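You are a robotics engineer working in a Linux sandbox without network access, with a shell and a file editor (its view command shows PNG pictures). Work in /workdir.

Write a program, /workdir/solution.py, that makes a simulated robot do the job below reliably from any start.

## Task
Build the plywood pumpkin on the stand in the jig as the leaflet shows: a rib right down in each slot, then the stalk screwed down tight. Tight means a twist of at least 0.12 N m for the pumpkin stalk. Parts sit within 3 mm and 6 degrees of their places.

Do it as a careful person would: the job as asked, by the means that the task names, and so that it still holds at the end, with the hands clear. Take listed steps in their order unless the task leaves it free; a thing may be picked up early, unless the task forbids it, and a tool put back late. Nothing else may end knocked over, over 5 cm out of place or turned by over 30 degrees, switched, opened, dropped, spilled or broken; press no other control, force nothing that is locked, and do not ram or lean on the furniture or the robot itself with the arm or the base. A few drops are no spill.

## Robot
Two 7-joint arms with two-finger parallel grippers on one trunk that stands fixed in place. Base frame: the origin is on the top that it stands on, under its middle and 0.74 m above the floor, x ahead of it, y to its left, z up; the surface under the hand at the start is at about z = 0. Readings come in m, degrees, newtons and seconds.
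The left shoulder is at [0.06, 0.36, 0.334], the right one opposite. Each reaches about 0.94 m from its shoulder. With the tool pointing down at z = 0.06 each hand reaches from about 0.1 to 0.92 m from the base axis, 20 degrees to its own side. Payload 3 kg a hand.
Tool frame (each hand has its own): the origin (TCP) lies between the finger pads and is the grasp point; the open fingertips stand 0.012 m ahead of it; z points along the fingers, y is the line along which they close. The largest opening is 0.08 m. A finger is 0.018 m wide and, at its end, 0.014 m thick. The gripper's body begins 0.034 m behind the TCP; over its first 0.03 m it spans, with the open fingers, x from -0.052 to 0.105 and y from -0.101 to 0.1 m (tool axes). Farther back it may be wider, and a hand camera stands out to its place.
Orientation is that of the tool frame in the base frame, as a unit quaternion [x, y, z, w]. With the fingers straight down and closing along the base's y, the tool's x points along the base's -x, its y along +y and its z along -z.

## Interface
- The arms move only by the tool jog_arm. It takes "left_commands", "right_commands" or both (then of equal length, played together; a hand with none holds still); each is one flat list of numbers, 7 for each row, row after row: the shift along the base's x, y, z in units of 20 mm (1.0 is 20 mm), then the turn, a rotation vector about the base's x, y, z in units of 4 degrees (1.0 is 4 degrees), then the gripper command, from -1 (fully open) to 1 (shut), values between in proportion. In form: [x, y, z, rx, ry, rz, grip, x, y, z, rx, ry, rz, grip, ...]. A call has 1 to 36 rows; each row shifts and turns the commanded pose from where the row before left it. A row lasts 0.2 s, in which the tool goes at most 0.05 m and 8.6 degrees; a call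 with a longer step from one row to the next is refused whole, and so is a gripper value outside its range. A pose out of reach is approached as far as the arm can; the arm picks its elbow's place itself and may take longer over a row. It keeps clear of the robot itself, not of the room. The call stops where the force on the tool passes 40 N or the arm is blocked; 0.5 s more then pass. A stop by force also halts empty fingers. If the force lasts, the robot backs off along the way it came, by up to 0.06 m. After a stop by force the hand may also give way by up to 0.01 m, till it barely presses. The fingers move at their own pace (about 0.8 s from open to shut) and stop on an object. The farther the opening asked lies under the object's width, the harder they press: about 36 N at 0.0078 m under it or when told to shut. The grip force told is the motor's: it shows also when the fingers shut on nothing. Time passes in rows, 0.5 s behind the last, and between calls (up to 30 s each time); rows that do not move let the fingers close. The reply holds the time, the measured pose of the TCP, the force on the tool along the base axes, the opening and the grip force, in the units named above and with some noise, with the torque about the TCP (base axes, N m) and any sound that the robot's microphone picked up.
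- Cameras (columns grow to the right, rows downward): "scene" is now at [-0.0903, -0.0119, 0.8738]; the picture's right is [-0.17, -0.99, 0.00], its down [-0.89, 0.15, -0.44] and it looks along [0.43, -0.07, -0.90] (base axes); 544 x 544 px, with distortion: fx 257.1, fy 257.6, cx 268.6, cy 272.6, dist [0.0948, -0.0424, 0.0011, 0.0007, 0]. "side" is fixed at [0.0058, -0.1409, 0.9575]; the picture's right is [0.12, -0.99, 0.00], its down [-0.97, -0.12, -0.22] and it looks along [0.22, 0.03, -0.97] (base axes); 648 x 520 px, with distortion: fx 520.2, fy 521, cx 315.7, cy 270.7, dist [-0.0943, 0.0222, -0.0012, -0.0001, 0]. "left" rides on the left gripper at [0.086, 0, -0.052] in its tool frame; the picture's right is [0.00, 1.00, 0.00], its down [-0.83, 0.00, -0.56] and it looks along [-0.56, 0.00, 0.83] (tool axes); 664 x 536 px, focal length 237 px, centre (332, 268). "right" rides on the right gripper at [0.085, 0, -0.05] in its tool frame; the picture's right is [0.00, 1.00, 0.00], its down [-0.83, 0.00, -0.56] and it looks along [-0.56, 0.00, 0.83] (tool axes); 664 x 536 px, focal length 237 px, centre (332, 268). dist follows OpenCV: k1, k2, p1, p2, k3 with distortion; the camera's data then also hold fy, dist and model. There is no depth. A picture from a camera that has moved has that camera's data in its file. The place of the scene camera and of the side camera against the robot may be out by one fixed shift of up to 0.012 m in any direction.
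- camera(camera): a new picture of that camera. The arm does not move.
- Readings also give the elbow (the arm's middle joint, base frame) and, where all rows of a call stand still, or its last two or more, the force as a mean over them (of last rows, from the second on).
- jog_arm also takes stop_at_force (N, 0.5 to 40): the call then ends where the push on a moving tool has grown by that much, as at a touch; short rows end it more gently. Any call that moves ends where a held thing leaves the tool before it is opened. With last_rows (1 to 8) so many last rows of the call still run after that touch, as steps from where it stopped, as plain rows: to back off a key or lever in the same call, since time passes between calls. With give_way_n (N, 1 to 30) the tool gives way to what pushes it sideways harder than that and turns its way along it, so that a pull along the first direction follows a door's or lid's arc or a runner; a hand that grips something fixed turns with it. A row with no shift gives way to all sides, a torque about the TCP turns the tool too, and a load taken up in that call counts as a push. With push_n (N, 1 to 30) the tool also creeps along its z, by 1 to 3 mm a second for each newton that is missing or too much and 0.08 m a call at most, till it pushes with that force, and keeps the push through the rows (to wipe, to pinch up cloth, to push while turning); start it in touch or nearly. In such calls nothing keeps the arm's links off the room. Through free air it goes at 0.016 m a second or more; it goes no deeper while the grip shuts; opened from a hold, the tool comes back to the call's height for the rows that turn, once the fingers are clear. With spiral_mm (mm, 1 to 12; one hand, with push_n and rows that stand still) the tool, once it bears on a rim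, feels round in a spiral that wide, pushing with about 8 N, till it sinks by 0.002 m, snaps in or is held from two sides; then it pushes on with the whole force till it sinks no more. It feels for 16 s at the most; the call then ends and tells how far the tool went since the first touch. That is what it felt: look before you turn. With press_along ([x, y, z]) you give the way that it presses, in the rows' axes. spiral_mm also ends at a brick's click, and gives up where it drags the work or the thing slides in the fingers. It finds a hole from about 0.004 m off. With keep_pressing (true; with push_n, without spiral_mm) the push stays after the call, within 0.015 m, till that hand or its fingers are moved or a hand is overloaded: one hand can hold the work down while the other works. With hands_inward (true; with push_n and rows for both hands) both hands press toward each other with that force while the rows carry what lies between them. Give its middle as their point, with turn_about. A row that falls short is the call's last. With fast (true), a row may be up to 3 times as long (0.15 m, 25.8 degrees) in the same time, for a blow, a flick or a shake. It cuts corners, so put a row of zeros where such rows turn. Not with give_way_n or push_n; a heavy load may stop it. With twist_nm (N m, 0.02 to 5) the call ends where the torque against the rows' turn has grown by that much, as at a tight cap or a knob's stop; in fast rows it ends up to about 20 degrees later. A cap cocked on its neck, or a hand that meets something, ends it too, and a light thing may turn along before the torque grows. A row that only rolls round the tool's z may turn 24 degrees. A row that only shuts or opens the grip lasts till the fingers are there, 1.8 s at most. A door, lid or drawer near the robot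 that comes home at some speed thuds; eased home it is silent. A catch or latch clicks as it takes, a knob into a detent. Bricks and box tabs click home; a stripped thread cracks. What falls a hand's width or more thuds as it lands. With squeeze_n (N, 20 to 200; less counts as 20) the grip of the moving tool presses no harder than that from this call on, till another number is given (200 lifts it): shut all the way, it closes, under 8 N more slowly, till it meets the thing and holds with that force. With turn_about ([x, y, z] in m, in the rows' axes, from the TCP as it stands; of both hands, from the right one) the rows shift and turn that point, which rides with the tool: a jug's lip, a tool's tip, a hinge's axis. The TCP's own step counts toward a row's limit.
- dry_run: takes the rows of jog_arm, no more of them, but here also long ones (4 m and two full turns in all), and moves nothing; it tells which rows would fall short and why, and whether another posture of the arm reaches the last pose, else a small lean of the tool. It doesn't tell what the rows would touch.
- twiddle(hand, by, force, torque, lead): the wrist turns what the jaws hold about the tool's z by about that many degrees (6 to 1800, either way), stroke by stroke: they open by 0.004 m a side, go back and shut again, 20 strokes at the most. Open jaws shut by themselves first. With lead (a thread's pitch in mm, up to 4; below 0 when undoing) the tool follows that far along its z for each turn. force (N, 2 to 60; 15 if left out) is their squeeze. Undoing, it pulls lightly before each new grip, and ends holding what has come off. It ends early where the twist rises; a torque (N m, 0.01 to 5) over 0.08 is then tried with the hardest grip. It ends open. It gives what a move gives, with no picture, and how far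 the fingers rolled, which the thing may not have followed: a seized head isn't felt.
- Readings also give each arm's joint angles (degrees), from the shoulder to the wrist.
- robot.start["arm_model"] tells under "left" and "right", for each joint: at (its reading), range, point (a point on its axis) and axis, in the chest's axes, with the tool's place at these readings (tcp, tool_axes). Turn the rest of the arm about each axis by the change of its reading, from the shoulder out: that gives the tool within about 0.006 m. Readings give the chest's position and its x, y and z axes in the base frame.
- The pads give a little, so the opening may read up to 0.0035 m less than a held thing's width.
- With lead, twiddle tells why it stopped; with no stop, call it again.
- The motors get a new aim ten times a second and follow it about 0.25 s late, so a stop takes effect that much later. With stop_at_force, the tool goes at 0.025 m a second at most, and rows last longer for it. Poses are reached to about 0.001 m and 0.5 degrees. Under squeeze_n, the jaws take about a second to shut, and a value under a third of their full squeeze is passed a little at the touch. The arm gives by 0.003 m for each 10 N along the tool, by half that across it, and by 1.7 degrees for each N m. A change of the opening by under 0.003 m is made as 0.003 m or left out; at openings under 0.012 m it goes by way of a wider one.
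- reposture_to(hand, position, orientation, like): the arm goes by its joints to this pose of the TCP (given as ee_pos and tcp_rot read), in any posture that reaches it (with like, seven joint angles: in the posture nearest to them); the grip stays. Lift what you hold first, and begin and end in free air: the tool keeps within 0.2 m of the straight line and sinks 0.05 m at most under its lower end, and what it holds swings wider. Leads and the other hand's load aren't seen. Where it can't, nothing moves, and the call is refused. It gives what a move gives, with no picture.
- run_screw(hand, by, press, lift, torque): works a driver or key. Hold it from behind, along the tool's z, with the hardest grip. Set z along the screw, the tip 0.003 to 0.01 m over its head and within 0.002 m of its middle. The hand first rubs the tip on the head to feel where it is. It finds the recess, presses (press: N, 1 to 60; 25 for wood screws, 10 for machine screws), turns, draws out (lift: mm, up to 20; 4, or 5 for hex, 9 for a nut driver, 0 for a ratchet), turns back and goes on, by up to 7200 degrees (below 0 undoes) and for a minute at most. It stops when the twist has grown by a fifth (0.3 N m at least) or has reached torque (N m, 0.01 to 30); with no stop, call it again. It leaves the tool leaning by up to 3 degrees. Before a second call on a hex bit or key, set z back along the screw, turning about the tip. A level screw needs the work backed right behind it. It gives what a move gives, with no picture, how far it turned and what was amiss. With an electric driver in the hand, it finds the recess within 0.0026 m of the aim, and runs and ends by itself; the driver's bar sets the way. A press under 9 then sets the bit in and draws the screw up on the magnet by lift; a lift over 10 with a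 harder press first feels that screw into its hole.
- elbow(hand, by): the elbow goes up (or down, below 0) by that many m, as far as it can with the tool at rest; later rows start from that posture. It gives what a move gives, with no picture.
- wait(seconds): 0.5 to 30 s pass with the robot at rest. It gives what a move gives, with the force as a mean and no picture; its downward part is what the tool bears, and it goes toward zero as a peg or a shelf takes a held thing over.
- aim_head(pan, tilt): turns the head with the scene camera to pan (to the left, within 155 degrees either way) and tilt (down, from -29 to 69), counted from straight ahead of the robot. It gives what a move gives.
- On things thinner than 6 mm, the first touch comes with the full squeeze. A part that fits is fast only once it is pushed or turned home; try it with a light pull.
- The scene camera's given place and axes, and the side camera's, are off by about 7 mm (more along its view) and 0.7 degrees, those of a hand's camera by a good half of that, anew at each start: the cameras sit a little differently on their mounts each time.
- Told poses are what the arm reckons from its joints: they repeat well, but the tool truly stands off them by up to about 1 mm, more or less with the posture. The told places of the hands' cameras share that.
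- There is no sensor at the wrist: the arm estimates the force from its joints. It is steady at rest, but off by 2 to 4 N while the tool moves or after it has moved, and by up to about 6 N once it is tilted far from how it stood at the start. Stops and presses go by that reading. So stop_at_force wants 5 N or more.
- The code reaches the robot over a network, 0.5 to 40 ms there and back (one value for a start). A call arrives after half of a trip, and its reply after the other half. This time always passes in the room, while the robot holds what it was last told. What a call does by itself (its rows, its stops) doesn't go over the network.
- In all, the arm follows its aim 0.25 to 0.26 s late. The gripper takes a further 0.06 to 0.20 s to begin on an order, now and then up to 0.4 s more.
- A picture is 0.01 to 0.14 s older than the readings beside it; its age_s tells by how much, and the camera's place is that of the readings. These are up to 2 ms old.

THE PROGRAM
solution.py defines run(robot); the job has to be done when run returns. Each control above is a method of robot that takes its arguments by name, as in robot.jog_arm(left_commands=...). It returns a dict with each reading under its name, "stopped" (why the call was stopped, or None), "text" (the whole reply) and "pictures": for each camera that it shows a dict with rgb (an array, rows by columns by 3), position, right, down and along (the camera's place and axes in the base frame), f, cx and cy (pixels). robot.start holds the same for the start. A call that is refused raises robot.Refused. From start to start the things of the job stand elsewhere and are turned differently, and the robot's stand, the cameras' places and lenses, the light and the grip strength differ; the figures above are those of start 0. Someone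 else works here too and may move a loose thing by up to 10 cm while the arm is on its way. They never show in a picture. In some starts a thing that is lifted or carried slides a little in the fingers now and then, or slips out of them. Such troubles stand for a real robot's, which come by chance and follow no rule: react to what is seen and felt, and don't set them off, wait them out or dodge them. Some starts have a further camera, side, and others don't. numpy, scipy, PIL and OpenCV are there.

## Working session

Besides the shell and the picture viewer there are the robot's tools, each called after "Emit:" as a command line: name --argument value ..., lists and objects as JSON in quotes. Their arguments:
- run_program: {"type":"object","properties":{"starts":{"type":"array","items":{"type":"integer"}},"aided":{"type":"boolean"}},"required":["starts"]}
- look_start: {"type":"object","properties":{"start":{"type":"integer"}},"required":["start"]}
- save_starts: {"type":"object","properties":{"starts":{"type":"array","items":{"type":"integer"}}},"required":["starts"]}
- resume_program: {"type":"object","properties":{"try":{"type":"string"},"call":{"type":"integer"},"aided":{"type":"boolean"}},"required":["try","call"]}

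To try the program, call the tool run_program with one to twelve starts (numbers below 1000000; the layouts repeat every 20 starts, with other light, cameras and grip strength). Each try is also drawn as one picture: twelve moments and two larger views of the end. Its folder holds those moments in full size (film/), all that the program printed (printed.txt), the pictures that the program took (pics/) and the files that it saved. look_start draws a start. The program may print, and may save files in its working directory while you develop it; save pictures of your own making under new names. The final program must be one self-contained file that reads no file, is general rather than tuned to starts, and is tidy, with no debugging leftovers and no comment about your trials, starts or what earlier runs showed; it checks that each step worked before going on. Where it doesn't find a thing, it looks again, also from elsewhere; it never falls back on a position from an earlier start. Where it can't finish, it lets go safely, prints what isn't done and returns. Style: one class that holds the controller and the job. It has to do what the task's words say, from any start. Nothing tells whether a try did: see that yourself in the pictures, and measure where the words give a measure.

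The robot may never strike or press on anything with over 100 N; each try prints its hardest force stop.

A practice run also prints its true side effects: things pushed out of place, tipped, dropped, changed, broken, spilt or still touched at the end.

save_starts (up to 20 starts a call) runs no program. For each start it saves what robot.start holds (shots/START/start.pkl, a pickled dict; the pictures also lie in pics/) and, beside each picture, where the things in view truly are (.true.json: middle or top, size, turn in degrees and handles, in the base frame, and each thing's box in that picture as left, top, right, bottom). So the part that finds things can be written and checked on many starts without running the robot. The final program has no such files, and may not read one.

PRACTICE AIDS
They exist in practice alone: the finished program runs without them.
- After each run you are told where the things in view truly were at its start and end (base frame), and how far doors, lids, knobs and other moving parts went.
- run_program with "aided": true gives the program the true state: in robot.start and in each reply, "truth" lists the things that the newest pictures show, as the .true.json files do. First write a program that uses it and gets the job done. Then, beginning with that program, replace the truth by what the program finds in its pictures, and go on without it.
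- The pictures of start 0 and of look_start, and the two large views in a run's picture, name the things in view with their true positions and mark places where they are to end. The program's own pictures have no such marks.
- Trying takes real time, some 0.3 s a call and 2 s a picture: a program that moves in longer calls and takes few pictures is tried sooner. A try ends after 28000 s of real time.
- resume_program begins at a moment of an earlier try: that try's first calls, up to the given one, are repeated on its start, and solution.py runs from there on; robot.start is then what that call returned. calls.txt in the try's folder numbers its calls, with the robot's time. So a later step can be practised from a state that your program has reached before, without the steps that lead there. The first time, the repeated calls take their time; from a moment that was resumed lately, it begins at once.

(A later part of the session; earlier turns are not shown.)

```bash
cd /workdir; ls; cat mk.sh; wc -l vis.py kin.py hold.py ctl.py solution.py; awk 'length>120{print FILENAME": "FNR": "$0}' vis.py kin.py hold.py ctl.py
```

```text
armerr.pkl
ba.py
cov.py
cov0.pkl
cov1.pkl
cov2.py
cov3.py
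cov4.py
ctl.py
d0.npy
dev.py
drop.py
e1.py
e10.py
e11.py
e2.py
e3.py
e4.py
e5.py
e6.py
e7.py
e8.py
e9.py
ed.py
ex1.py
ex2.py
ex3.py
ex4.py
ex5.py
ex6.py
ex7.py
ex8.py
ex8b.py
ex9.py
foot.py
geo.py
hold.py
keep
kin.py
lib0.py
mk.sh
mkex8.py
old_ctl1.py
old_ctl2.py
old_vis2.py
pics
r1.py
r2.py
refine.py
res.py
runs
shapes.py
shots
show.py
solution.py
start0
t1.py
t10.py
t11.py
t12.py
t13.py
t14.py
t15.py
t16.py
t17.py
t18.py
t19.py
t2.py
t20.py
t21.py
t22.py
t23.py
t24.py
t25.py
t26.py
t27.py
t28.py
t29.py
t3.py
t30.py
t31.py
t32.py
t33.py
t34.py
t35.py
t36.py
t37.py
t38.py
t39.py
t4.py
t40.py
t41.py
t42.py
t43.py
t44.py
t45.py
t46.py
t5.py
t6.py
t7.py
t8.py
t9.py
th.npy
tq.sh
tr.sh
tr2.sh
v
vis.py
why.py
x.py
#!/bin/sh
# mk.sh dev [extra.py] | final
cd /workdir
if [ "$1" = final ]; then cat vis.py kin.py hold.py ctl.py | grep -v '# DEV$' > solution.py; else cat vis.py kin.py hold.py ctl.py $2 foot.py > solution.py; fi
python -c "import solution" && wc -l solution.py
   774 vis.py
    79 kin.py
   137 hold.py
  1186 ctl.py
  2126 solution.py
  4302 total
hold.py: 31:     """Points (m) all along the edges of a block given in mm and in slanted rows on its faces, so no rib fits between."""
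hold.py: 90:              for (x, z), yaw, lean in product([(59, 101), (54, 108), (49, 114)], (0, 180), (0, -7, 7, -14, 14, -24, 24))]
hold.py: 110: PRESSES = [Record(pose=hand_pose(0, yaw, lean) @ pose_of([0.009 * np.sign(lean), 0, -0.012]), opening=0, cost=abs(lean) / 10)
ctl.py: 186:             (len(stops) > 2 or routes[0] is None or len(routes[0]) > 1) and note('via', [r and len(r) for r in routes], stops[0].round(), posture.round())  # DEV
ctl.py: 263:             strain[elbow_gap(arm, solve_arm(arm, np.array([self.lifted(pose) for pose in poses[possible]]))[0]) < 0] = np.inf
ctl.py: 295:         return [int(slot) for slot in (first + np.array([0, 60, 120, -60, -120, -180])) % 360 if slot not in self.seated]
ctl.py: 299:         space, strays, costs = self.space(but), [part for part in [*self.loose, self.stalk] if part and part is not but], {}
ctl.py: 408:         note('survey', len(views), pm(self.arm.mount), pp(self.stand.pose), [round(t.match, 2) for t in [self.stand, *self.racked]], self.stalk and pp(self.stalk.pose), self.leaflet and (pp(self.leaflet.pose), round(self.leaflet.match, 2)), [round(a.elbow_room, 2) for a in self.arms])  # DEV
ctl.py: 447:                 note('plan', plan.arm.name, round(plan.cost, 1), 'hold', pp(plan.hold.pose), plan.hold.opening, 'lean', round(lean_of(pick)), self.reading('joint angles'))  # DEV
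ctl.py: 508:                 costs = self.costs(arm, swept, hand_points(0), around).reshape(-1, 3).max(1) - 100 * free[choices].mean(1)
ctl.py: 607:                 rib = (rough and fit_rib(near, [rough.pose], self.things(), 3, 3)) or find_loose_rib(near, spot, self.things())
ctl.py: 609:                     note('FOUND', pp(rib.pose), np.round(apply(rib.pose, RIB_CENTRE), 3), round(rib.match, 2), round(rib.merit, 2))  # DEV
ctl.py: 679:         note('PUTBACK', pm(offset(start, self.tool())), pm(offset(rib.pose, seen.pose)), round(seen.match, 2), entered, self.is_convincing(seen))  # DEV
ctl.py: 735:             raise RuntimeError('a rib cannot be gripped where it lies' if self.loose + self.racked else 'a rib was not found')
ctl.py: 747:         note('held', [(np.round((apply(inverse(expected) @ r.pose, np.array([TENON, TONGUE])) - [TENON, TONGUE]) * 1000, 1).tolist(), round(r.match, 2), round(ends_met(r), 2)) for r in (firm, loose)])  # DEV
ctl.py: 793:             note('SHOWN', rib and (np.round((inverse(rib.pose) @ own.tool)[:3, 3] * 1000, 1), pm(offset(own.tool @ before, rib.pose)), round(rib.match, 2)))  # DEV
ctl.py: 795:                 rib = make_thing(RIB, own.tool @ flat_in_fingers(inverse(own.tool) @ rib.pose), [1.5, 1, 1.5], [1, 0.5, 1])
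ctl.py: 797:                 note('own view', pm(offset(rib.expected, rib.pose)), round(rib.match, 2), round(ends_met(rib), 2))  # DEV
ctl.py: 876:             line = goal @ pose_of(TENON + [tenon * MM, sideways * MM, 0], tilt) @ pose_of(-TENON) @ inverse(self.arm.held)
ctl.py: 879:             note('gap', round(self.rib_gap(goal) * 1000, 1), np.round((apply(inverse(goal) @ self.tool() @ self.arm.held, np.array([TENON, TONGUE])) - [TENON, TONGUE])[:, :2] * 1000, 1).tolist())  # DEV
```

```bash
cd /workdir; cat ed.py
```

```text
class F:
    def __init__(s,n): s.n=n; s.s=open(n).read()
    def rep(s,a,b):
        assert s.s.count(a)==1,(s.s.count(a),a); s.s=s.s.replace(a,b); open(s.n,'w').write(s.s)
    def between(s,a,b,new):
        i=s.s.index(a); j=s.s.index(b,i); s.s=s.s[:i]+new+s.s[j:]; open(s.n,'w').write(s.s)
```

```bash
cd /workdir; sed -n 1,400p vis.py
```

```text
"""Builds the plywood pumpkin: six ribs into the stand, then the stalk screwed down tight."""
from functools import cache
from itertools import product
from types import SimpleNamespace as Record

import cv2
import numpy as np
from scipy.linalg import block_diag
from scipy.spatial import cKDTree
from scipy.spatial.transform import Rotation

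MM = 0.001
DEG = np.pi / 180
UP = np.array([0.0, 0.0, 1.0])


# ---------------------------------------------------------------- poses (4 x 4 matrices)

def pose_of(position=(0, 0, 0), rotation=np.eye(3)):
    pose = np.eye(4)
    pose[:3, :3] = rotation
    pose[:3, 3] = position
    return pose


def poses_of(positions, rotation_vectors):
    poses = np.tile(np.eye(4), (len(positions), 1, 1))
    poses[:, :3, :3], poses[:, :3, 3] = Rotation.from_rotvec(rotation_vectors).as_matrix(), positions
    return poses


def turn(axis, degrees):
    return Rotation.from_rotvec(np.asarray(axis, float) * degrees * DEG).as_matrix()


def spin(degrees):
    return pose_of(rotation=turn(UP, degrees))


def shifted(pose, by):
    return pose_of(pose[:3, 3] + by, pose[:3, :3])


def inverse(pose):
    return pose_of(-pose[:3, 3] @ pose[:3, :3], pose[:3, :3].T)


def apply(pose, points):
    return np.asarray(points) @ pose[:3, :3].T + pose[:3, 3]


def apply_each(poses, points):
    return points @ poses[:, :3, :3].transpose(0, 2, 1) + poses[:, None, :3, 3]


def nudged(pose, step):
    """The pose after a shift and a turn (six numbers) in its own axes."""
    return pose @ pose_of(step[:3], Rotation.from_rotvec(step[3:]).as_matrix())


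def offset(start, end):
    """The six numbers that nudge start onto end."""
    change = inverse(start) @ end
    return np.r_[change[:3, 3], Rotation.from_matrix(change[:3, :3]).as_rotvec()]


def heading(vector):
    return np.arctan2(vector[1], vector[0]) / DEG


def wrap(degrees, period=360):
    return (degrees + period / 2) % period - period / 2


def belief(shift_mm, turn_degrees, pivot=(0, 0, 0)):
    """The inverse covariance of a pose whose pivot may shift, and which may turn, by so much in its own axes."""
    lever = np.eye(6)
    lever[:3, 3:] = np.cross(np.eye(3), np.asarray(pivot, float)).T
    lever /= np.r_[np.broadcast_to(shift_mm, 3) * MM, np.broadcast_to(turn_degrees, 3) * DEG][:, None]
    return lever.T @ lever


# ---------------------------------------------------------------- shapes (outlines in mm)

def prism(rings, low, high, edges=('top', 'bottom', 'sides'), frame=np.eye(4), pitch=2.0):
    """An outline (anticlockwise, holes clockwise) drawn out along z, with samples of the named edges.

    A sample holds a point, the edge's direction and the normals of the two faces that meet there.
    """
    rings = [np.asarray(ring, float) for ring in rings]
    corner, size, cell = rings[0].min(0) - 4, np.ptp(rings[0], axis=0) + 8, 0.25
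    filled = np.zeros(np.ceil(size[::-1] / cell).astype(int) + 1, np.uint8)
    cv2.fillPoly(filled, [np.round((ring - corner) / cell * 16).astype(np.int32) for ring in rings], 1, shift=4)
    depth = cv2.distanceTransform(filled, cv2.DIST_L2, 5) - cv2.distanceTransform(1 - filled, cv2.DIST_L2, 5)
    samples = []
    for ring in rings:
        for before, start, end in zip(np.roll(ring, 1, 0), ring, np.roll(ring, -1, 0)):
            length = np.linalg.norm(end - start)
            along = np.r_[(end - start) / length, 0]
            arriving = np.r_[(start - before) / np.linalg.norm(start - before), 0]
            side = np.cross(along, UP)
            count = max(1, round(length / pitch))
            for part in (np.arange(count) + 0.5) / count:
                point = start + part * (end - start)
                samples += [([*point, z], along, side, face) for name, z, face
                            in (('top', high, UP), ('bottom', low, -UP)) if name in edges]
            count = max(3, round((high - low) / pitch)) if 'sides' in edges else 0
            for part in (np.arange(count) + 1) / (count + 1):
                samples.append(([*start, low + part * (high - low)], UP, np.cross(arriving, UP), side))
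    samples = np.array(samples).reshape(-1, 4, 3) @ frame[:3, :3].T
    samples[:, 0] = samples[:, 0] * MM + frame[:3, 3]
    corners = np.array([apply(frame, np.c_[rings[0], np.full(len(rings[0]), z)] * MM) for z in (low, high)])
    return Record(samples=samples, corners=corners, to_local=inverse(frame), depth=depth * cell * MM, cell=cell * MM,
                  low=np.r_[corner, low] * MM, high=np.r_[corner + size, high] * MM)


def circle(radius, count=36, phase=0.0):
    angles = (np.arange(count) * 360 / count + phase) * DEG
    return radius * np.c_[np.cos(angles), np.sin(angles)]


def box(x0, x1, y0, y1):
    return np.array([[x0, y0], [x1, y0], [x1, y1], [x0, y1]], float)


def turned(outline, degrees):
    return np.asarray(outline) @ turn(UP, degrees)[:2, :2].T


def depth_inside(solid, points):
    """How deep points, given in the solid's axes, lie inside its outline."""
    cells = np.rint((points[..., :2] - solid.low[:2]) / solid.cell).astype(int)
    rows, columns = solid.depth.shape
    return solid.depth[cells[..., 1].clip(0, rows - 1), cells[..., 0].clip(0, columns - 1)]


def hidden_by(solid, pose, points, eye, slack=0.35 * MM):
    """Which of the points the solid hides from the eye."""
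    to_local = solid.to_local @ inverse(pose)
    start = apply(to_local, points)
    ray = apply(to_local, eye) - start
    ray[np.abs(ray) < 1e-9] = 1e-9
    a, b = (solid.low + [0, 0, slack] - start) / ray, (solid.high - [0, 0, slack] - start) / ray
    enter, leave = np.minimum(a, b).max(1).clip(0), np.maximum(a, b).min(1).clip(None, 1)
    hidden = leave > enter
    parts = enter[hidden, None] + (leave - enter)[hidden, None] * np.linspace(0, 1, 24)
    way = start[hidden, None] + parts[..., None] * ray[hidden, None]
    hidden[hidden] = (depth_inside(solid, way) > slack).any(1)
    return hidden


SLOT_HEADINGS = np.arange(30, 360, 60)
BASE_TOP, HUB_TOP, STUD_TOP = 21.3, 117.7, 127.0


def stand_shape():
    """The square base with its slots, the post, the notched hub and the stud."""
    slots = [turned(box(33.8, 55.2, -4.25, 4.25)[::-1], angle) for angle in SLOT_HEADINGS]
    arc = np.linspace(9.1, 50.9, 6) * DEG
    sector = np.r_[[[11.6, -4.25], [11.6, 4.25]], 26.9 * np.c_[np.cos(arc), np.sin(arc)]]
    return [prism([box(-65.9, 65.9, -65.9, 65.9)] + slots, 0, BASE_TOP, ['top']),
            prism([circle(7.5)], BASE_TOP, 103.8, []),
            prism([np.vstack([turned(sector, angle) for angle in SLOT_HEADINGS])], 103.8, HUB_TOP),
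            prism([circle(3.05, 16)], HUB_TOP, STUD_TOP - 1, ['sides'])]


# A rib's axes are those of its slot: x outward from the stand's middle, z up from the table.
RIB_OUTLINE = np.array([
    [12.3, 105.3], [14.2, 104.1], [42.2, 103.0], [46.6, 101.9], [51.0, 99.2], [55.1, 94.4], [58.2, 88.2],
    [60.2, 80.6], [61.0, 71.7], [60.1, 62.1], [57.5, 53.4], [53.9, 47.2], [49.2, 42.8], [44.2, 40.7],
    [38.4, 40.1], [27.8, 37.2], [27.8, 22.0], [34.5, 22.0], [34.5, 10.8], [35.5, 9.6], [53.5, 9.6],
    [54.5, 10.8], [54.5, 22.0], [61.8, 22.0], [66.4, 23.8], [69.8, 26.3], [71.5, 29.1], [77.1, 35.6],
    [81.1, 42.9], [84.3, 51.6], [86.3, 61.6], [87.2, 72.9], [86.5, 84.3], [84.7, 93.2], [82.3, 101.0],
    [78.8, 108.2], [74.6, 114.3], [69.6, 119.1], [63.8, 122.5], [57.9, 124.0], [51.9, 124.5], [46.1, 124.0],
    [41.5, 123.4], [30.6, 117.2], [12.3, 117.1]])
RIB_PLANE = pose_of(rotation=turn([1, 0, 0], 90))
RIB = [prism([RIB_OUTLINE], -3.97, 3.97, frame=RIB_PLANE)]
SLIM_RIB = prism([RIB_OUTLINE], -3.7, 3.7, [], RIB_PLANE)  # for drawing, which adds half a pixel all round
SLOTTED_RIB = RIB + [prism([box(15, 80, -25, 25)], 0, 20.5, [])]
TENON, RIB_MIDDLE, TONGUE = np.array([[44.5, 0, 15], [60, 0, 72], [18, 0, 110]]) * MM
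STAND = stand_shape()
STALK = [prism([circle(25.05)], 0, 2.8, ['top', 'bottom']),
         prism([circle(15.0, 6, 3.5)], 7.9, 8.9, ['bottom']),
         prism([circle(12.0, 6)], 2.8, 14.0, []),
         prism([circle(12.0, 6)], 14.0, 38.3, ['sides']),
         prism([circle(11.55, 6, -3.5)], 38.3, 41.7, ['top'])]


LEAFLET_FACE = pose_of([0, 0, 4 * MM], turn([0, 1, 0], -60))
LEAFLET = [prism([box(0, 300, -210, 210)], -4, 0, ['top'], LEAFLET_FACE, pitch=8),
           prism([[[4, 0], [193, 0], [151, 255]]], -208, 208, [], RIB_PLANE)]


def finger(side, opening):
    """The room that one finger takes, in the tool's axes."""
    outline = np.array([[-1, 15], [-1, -14], [10, -45], [44, -45], [19, -3], [17, 15]], float)
    outline = (outline + [opening / MM / 2, 0]) * [side, 1]
    return prism([outline], -12, 12, (), pose_of(rotation=np.array([[0, 0, 1], [1, 0, 0], [0, 1, 0.0]])))


# ---------------------------------------------------------------- pictures

def white_of(picture):
    """The log colour of the gripper's grey body, which fills the lowest rows of a hand camera's picture."""
    return np.log(np.median(picture['rgb'][-14:, 100:-100], (0, 1)) + 8.0)


def ramp(values, low, high):
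    return ((values - low) / (high - low)).clip(0, 1).astype(np.float32)


def place_of(picture):
    axes = np.stack([picture['right'], picture['down'], picture['along']], 1)
    return pose_of(picture['position'], Rotation.from_matrix(axes).as_matrix())


def make_view(picture, arm, told, tool, opening):
    """A hand camera's picture, cut off above the gripper's body, with maps of the colours that matter."""
    rgb = cv2.GaussianBlur(np.asarray(picture['rgb'][:445], np.float32), (0, 0), 0.6)
    red, green, blue = np.moveaxis(np.log(cv2.GaussianBlur(rgb, (0, 0), 0.6) + 8) - arm.white, 2, 0)
    orange = ramp(red - green, 0.38, 0.52)
    view = Record(rgb=rgb, arm=arm, told=told, error=np.zeros(6), f=picture['f'],
                  centre=np.array([picture['cx'], picture['cy']], float), tool=tool,
                  hand=Record(shape=[finger(1, opening), finger(-1, opening)], pose=tool),
                  light=green.astype(np.float32), orange=orange, wood=ramp(red - green, 0.0, 0.08) * (1 - orange),
                  olive=ramp(green - blue, 0.2, 0.3) * ramp(green - red, -0.03, 0.03),
                  table=ramp(2 * green - red - blue, 0.1, 0.18) * ramp(green - red, 0, 0.06)
                  * ramp(green - blue, 0.32, 0.24))
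    view.clear = 1 - outline_of(view, camera_of(view), [view.hand])
    view.clear[[0, -1]] = view.clear[:, [0, -1]] = 0
    return view


def camera_of(view):
    return nudged(nudged(view.told, view.arm.mount), view.error)


def draw_solid(mask, corners):
    """Fills in a solid, given the pixels of the corners of its two faces."""
    low, high = np.rint(corners.clip(-2000, 2000) * 8).astype(np.int32)
    cv2.fillPoly(mask, [low], 1, shift=3)
    for face in np.stack([low, high, np.roll(high, 1, 0), np.roll(low, 1, 0)], 1):
        cv2.fillConvexPoly(mask, face, 1, shift=3)
    return cv2.fillPoly(mask, [high], 1, shift=3)


def outline_of(view, camera, things):
    """A map that is 1 where the things stand in the picture."""
    covered = np.zeros(view.rgb.shape[:2], np.uint8)
    for thing in things:
        for solid in thing.shape:
            corners = apply(thing.pose, solid.corners)
            if ((corners - camera[:3, 3]) @ camera[:3, 2]).min() > 0.005:
                draw_solid(covered, project(view, camera, corners))
    return covered.astype(np.float32)


def project(view, camera, points):
    local = (points - camera[:3, 3]) @ camera[:3, :3]
    return local[..., :2] / local[..., 2:].clip(1e-3) * view.f + view.centre


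def in_picture(view, pixels, margin=4):
    rows, columns = view.rgb.shape[:2]
    return ((pixels > margin) & (pixels < [columns - 1 - margin, rows - 1 - margin])).all(-1)


def read(image, pixels):
    """The image's values at pixels (an array of any shape, columns and rows last)."""
    flat = np.asarray(pixels, np.float32).reshape(-1, 2)
    padded = np.resize(flat, (len(flat) // 512 + 1, 512, 2))
    values = cv2.remap(image, padded, None, cv2.INTER_LINEAR, borderMode=cv2.BORDER_REPLICATE)
    return values.reshape(-1, *image.shape[2:])[:len(flat)].reshape(*pixels.shape[:-1], *image.shape[2:])


def visible(points, eye, things):
    seen = np.ones(len(points), bool)
    for thing in things:
        for solid in thing.shape:
            seen[seen] = ~hidden_by(solid, thing.pose, points[seen], eye)
    return seen


def visible_edges(view, camera, thing, others):
    """The thing's edge samples that the view shows, and which of them lie on its silhouette."""
    samples = np.concatenate([solid.samples for solid in thing.shape])
    sight = apply(inverse(thing.pose), camera[:3, 3]) - samples[:, 0]
    sight /= np.linalg.norm(sight, axis=1, keepdims=True)
    first, second = (samples[:, 2] * sight).sum(1), (samples[:, 3] * sight).sum(1)
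    sharp = (samples[:, 2] * samples[:, 3]).sum(1) < 0.87
    silhouette = (first > 0) != (second > 0)
    convex = (np.cross(samples[:, 2], samples[:, 3]) * samples[:, 1]).sum(1) > 0
    convex |= np.abs((samples[:, 2] * samples[:, 3]).sum(1)) < 1e-6
    keep = (silhouette & convex) | (sharp & (first > 0.2) & (second > 0.2))
    keep &= np.abs((samples[:, 1] * sight).sum(1)) < 0.97
    keep &= in_picture(view, project(view, camera, apply(thing.pose, samples[:, 0])))
    keep[keep] = visible(apply(thing.pose, samples[keep, 0]), camera[:3, 3], [thing, view.hand] + others)
    return samples[keep], silhouette[keep]


def find_edges(view, camera, thing, others, reach):
    """For each visible edge sample, the likeliest edge in the picture across it, within reach pixels."""
    samples, silhouette = visible_edges(view, camera, thing, others)
    if not len(samples):
        return None
    pixels, ahead, beside = (project(view, camera, apply(thing.pose, samples[:, 0] + step * 1e-4))
                             for step in (0, samples[:, 1], samples[:, 2] + samples[:, 3]))
    along = ahead - pixels
    spacing = np.linalg.norm(along, axis=1) * 20
    along /= np.linalg.norm(along, axis=1, keepdims=True)
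    across = along[:, ::-1] * [1, -1]
    across *= np.where((across * (beside - pixels)).sum(1) < 0, -1, 1)[:, None]
    steps = np.arange(-reach - 1.5, reach + 1.6, 0.5)
    line = pixels[:, None] + steps[:, None] * across[:, None]
    profile = sum(read(view.rgb, line + shift * along[:, None]) for shift in (-1, 0, 1)) / 3
    change = profile[:, 2:] - profile[:, :-2]
    level = profile.mean((1, 2))[:, None] + 20
    strength = np.linalg.norm(change + 1.5 * (change - change.mean(2, keepdims=True)), axis=2) / level
    steps = steps[2:-2]
    before, middle, after = strength[:, :-2], strength[:, 1:-1], strength[:, 2:]
    merit = np.minimum(middle, 0.15 + 0.3 * middle) * np.exp(-0.5 * (steps / (0.7 * reach)) ** 2)
    best = np.where((middle >= before) & (middle > after), merit, 0).argmax(1)
    before, middle, after = (values[np.arange(len(best)), best] for values in (before, middle, after))
    found = (middle >= before) & (middle > after) & (middle > 0.05)
    distance = steps[best] + 0.25 * (before - after) / np.minimum(before - 2 * middle + after, -1e-9) * found
    share = np.minimum(spacing / 2, 1) * np.where(silhouette, 1, 0.5)
    return Record(points=samples[:, 0], across=across, pixels=pixels + distance[:, None] * across, share=share,
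                  weight=found * share * np.minimum(middle / 0.25, 1), found=found, miss=-distance,
                  crosswise=silhouette & (np.abs(samples[:, 1, 1]) > 0.99))


def edge_equations(view, camera, thing, edges):
    """The edges' misses in pixels, and how they change with a nudge of the thing and of the camera."""
    local = apply(inverse(camera) @ thing.pose, edges.points)
    miss = ((local[:, :2] / local[:, 2:] * view.f + view.centre - edges.pixels) * edges.across).sum(1)
    slope = np.c_[edges.across, -(edges.across * local[:, :2]).sum(1) / local[:, 2]] * view.f / local[:, 2:]
    own = slope @ (camera[:3, :3].T @ thing.pose[:3, :3])
    return miss, np.c_[own, np.cross(edges.points, own)], -np.c_[slope, np.cross(local, slope)]


def make_thing(shape, pose, shift_mm, turn_degrees, pivot=(0, 0, 0)):
    """A part that is expected at a pose, give or take a shift of its pivot and a turn about it."""
    return Record(shape=shape, pose=pose, expected=pose, belief=belief(shift_mm, turn_degrees, pivot),
                  match=0.0, seen=0.0, edges=[])


def match_of(thing):
    return thing.match if thing else 0.0


def fit(views, things, others=(), reaches=(4, 3, 2), calibrate=False):
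    """Moves the things till their edges meet those in the pictures.

    Leaves in each thing's .match the share of its visible edges that were found where they should be.
    With calibrate, the camera's mount and each view's own small error are fitted too.
    """
    count = len(things)
    beliefs = [thing.belief for thing in things]
    beliefs += [belief(5, 0.5)] + [belief(0.25, 0.04)] * len(views) if calibrate else []
    found = []
    for reach in reaches:
        found = [(v, t, find_edges(view, camera_of(view), thing,
                                   [other for other in [*things, *others] if other is not thing], reach))
                 for v, view in enumerate(views) for t, thing in enumerate(things)]
        found = [entry for entry in found if entry[2]]
        for scale in np.array([0.5, 0.3, 0.2, 0.2]) * reach:
            state = [offset(thing.expected, thing.pose) for thing in things]
            state += [views[0].arm.mount] + [view.error for view in views] if calibrate else []
            normal = block_diag(*beliefs)
            pull = normal @ np.concatenate(state)
            for v, t, edges in found:
                edges.miss, by_thing, by_camera = edge_equations(views[v], camera_of(views[v]), things[t], edges)
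                weight = edges.weight / (1 + (edges.miss / scale) ** 2) ** 2 / (scale + 0.3) ** 2
                blocks = np.array([t, count, count + 1 + v] if calibrate else [t])
                index = (blocks[:, None] * 6 + np.arange(6)).ravel()
                slopes = np.c_[by_thing, by_camera, by_camera][:, :len(index)]
                normal[np.ix_(index, index)] += slopes.T @ (slopes * weight[:, None])
                pull[index] += slopes.T @ (weight * edges.miss)
            step = -np.linalg.solve(normal, pull).reshape(-1, 6)
            for thing, change in zip(things, step):
                thing.pose = nudged(thing.pose, change)
            if calibrate:
                views[0].arm.mount = views[0].arm.mount + step[count]
                for view, change in zip(views, step[count + 1:]):
                    view.error = view.error + change
    for t, thing in enumerate(things):
        thing.edges = [edges for _, index, edges in found if index == t]
        thing.seen = sum(edges.share.sum() for edges in thing.edges)
        met = sum(edges.share[edges.found & (np.abs(edges.miss) < 0.8)].sum() for edges in thing.edges)
        thing.match = met / (thing.seen + 5)


# ---------------------------------------------------------------- free space

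CELL = 2 * MM


def table_grid(middle, half, height, cell=CELL):
    xs, ys = (np.arange(m - half, m + half, cell) for m in middle[:2])
    return np.stack([*np.meshgrid(xs, ys, indexing='ij'), np.full((len(xs), len(ys)), height)], -1)
```

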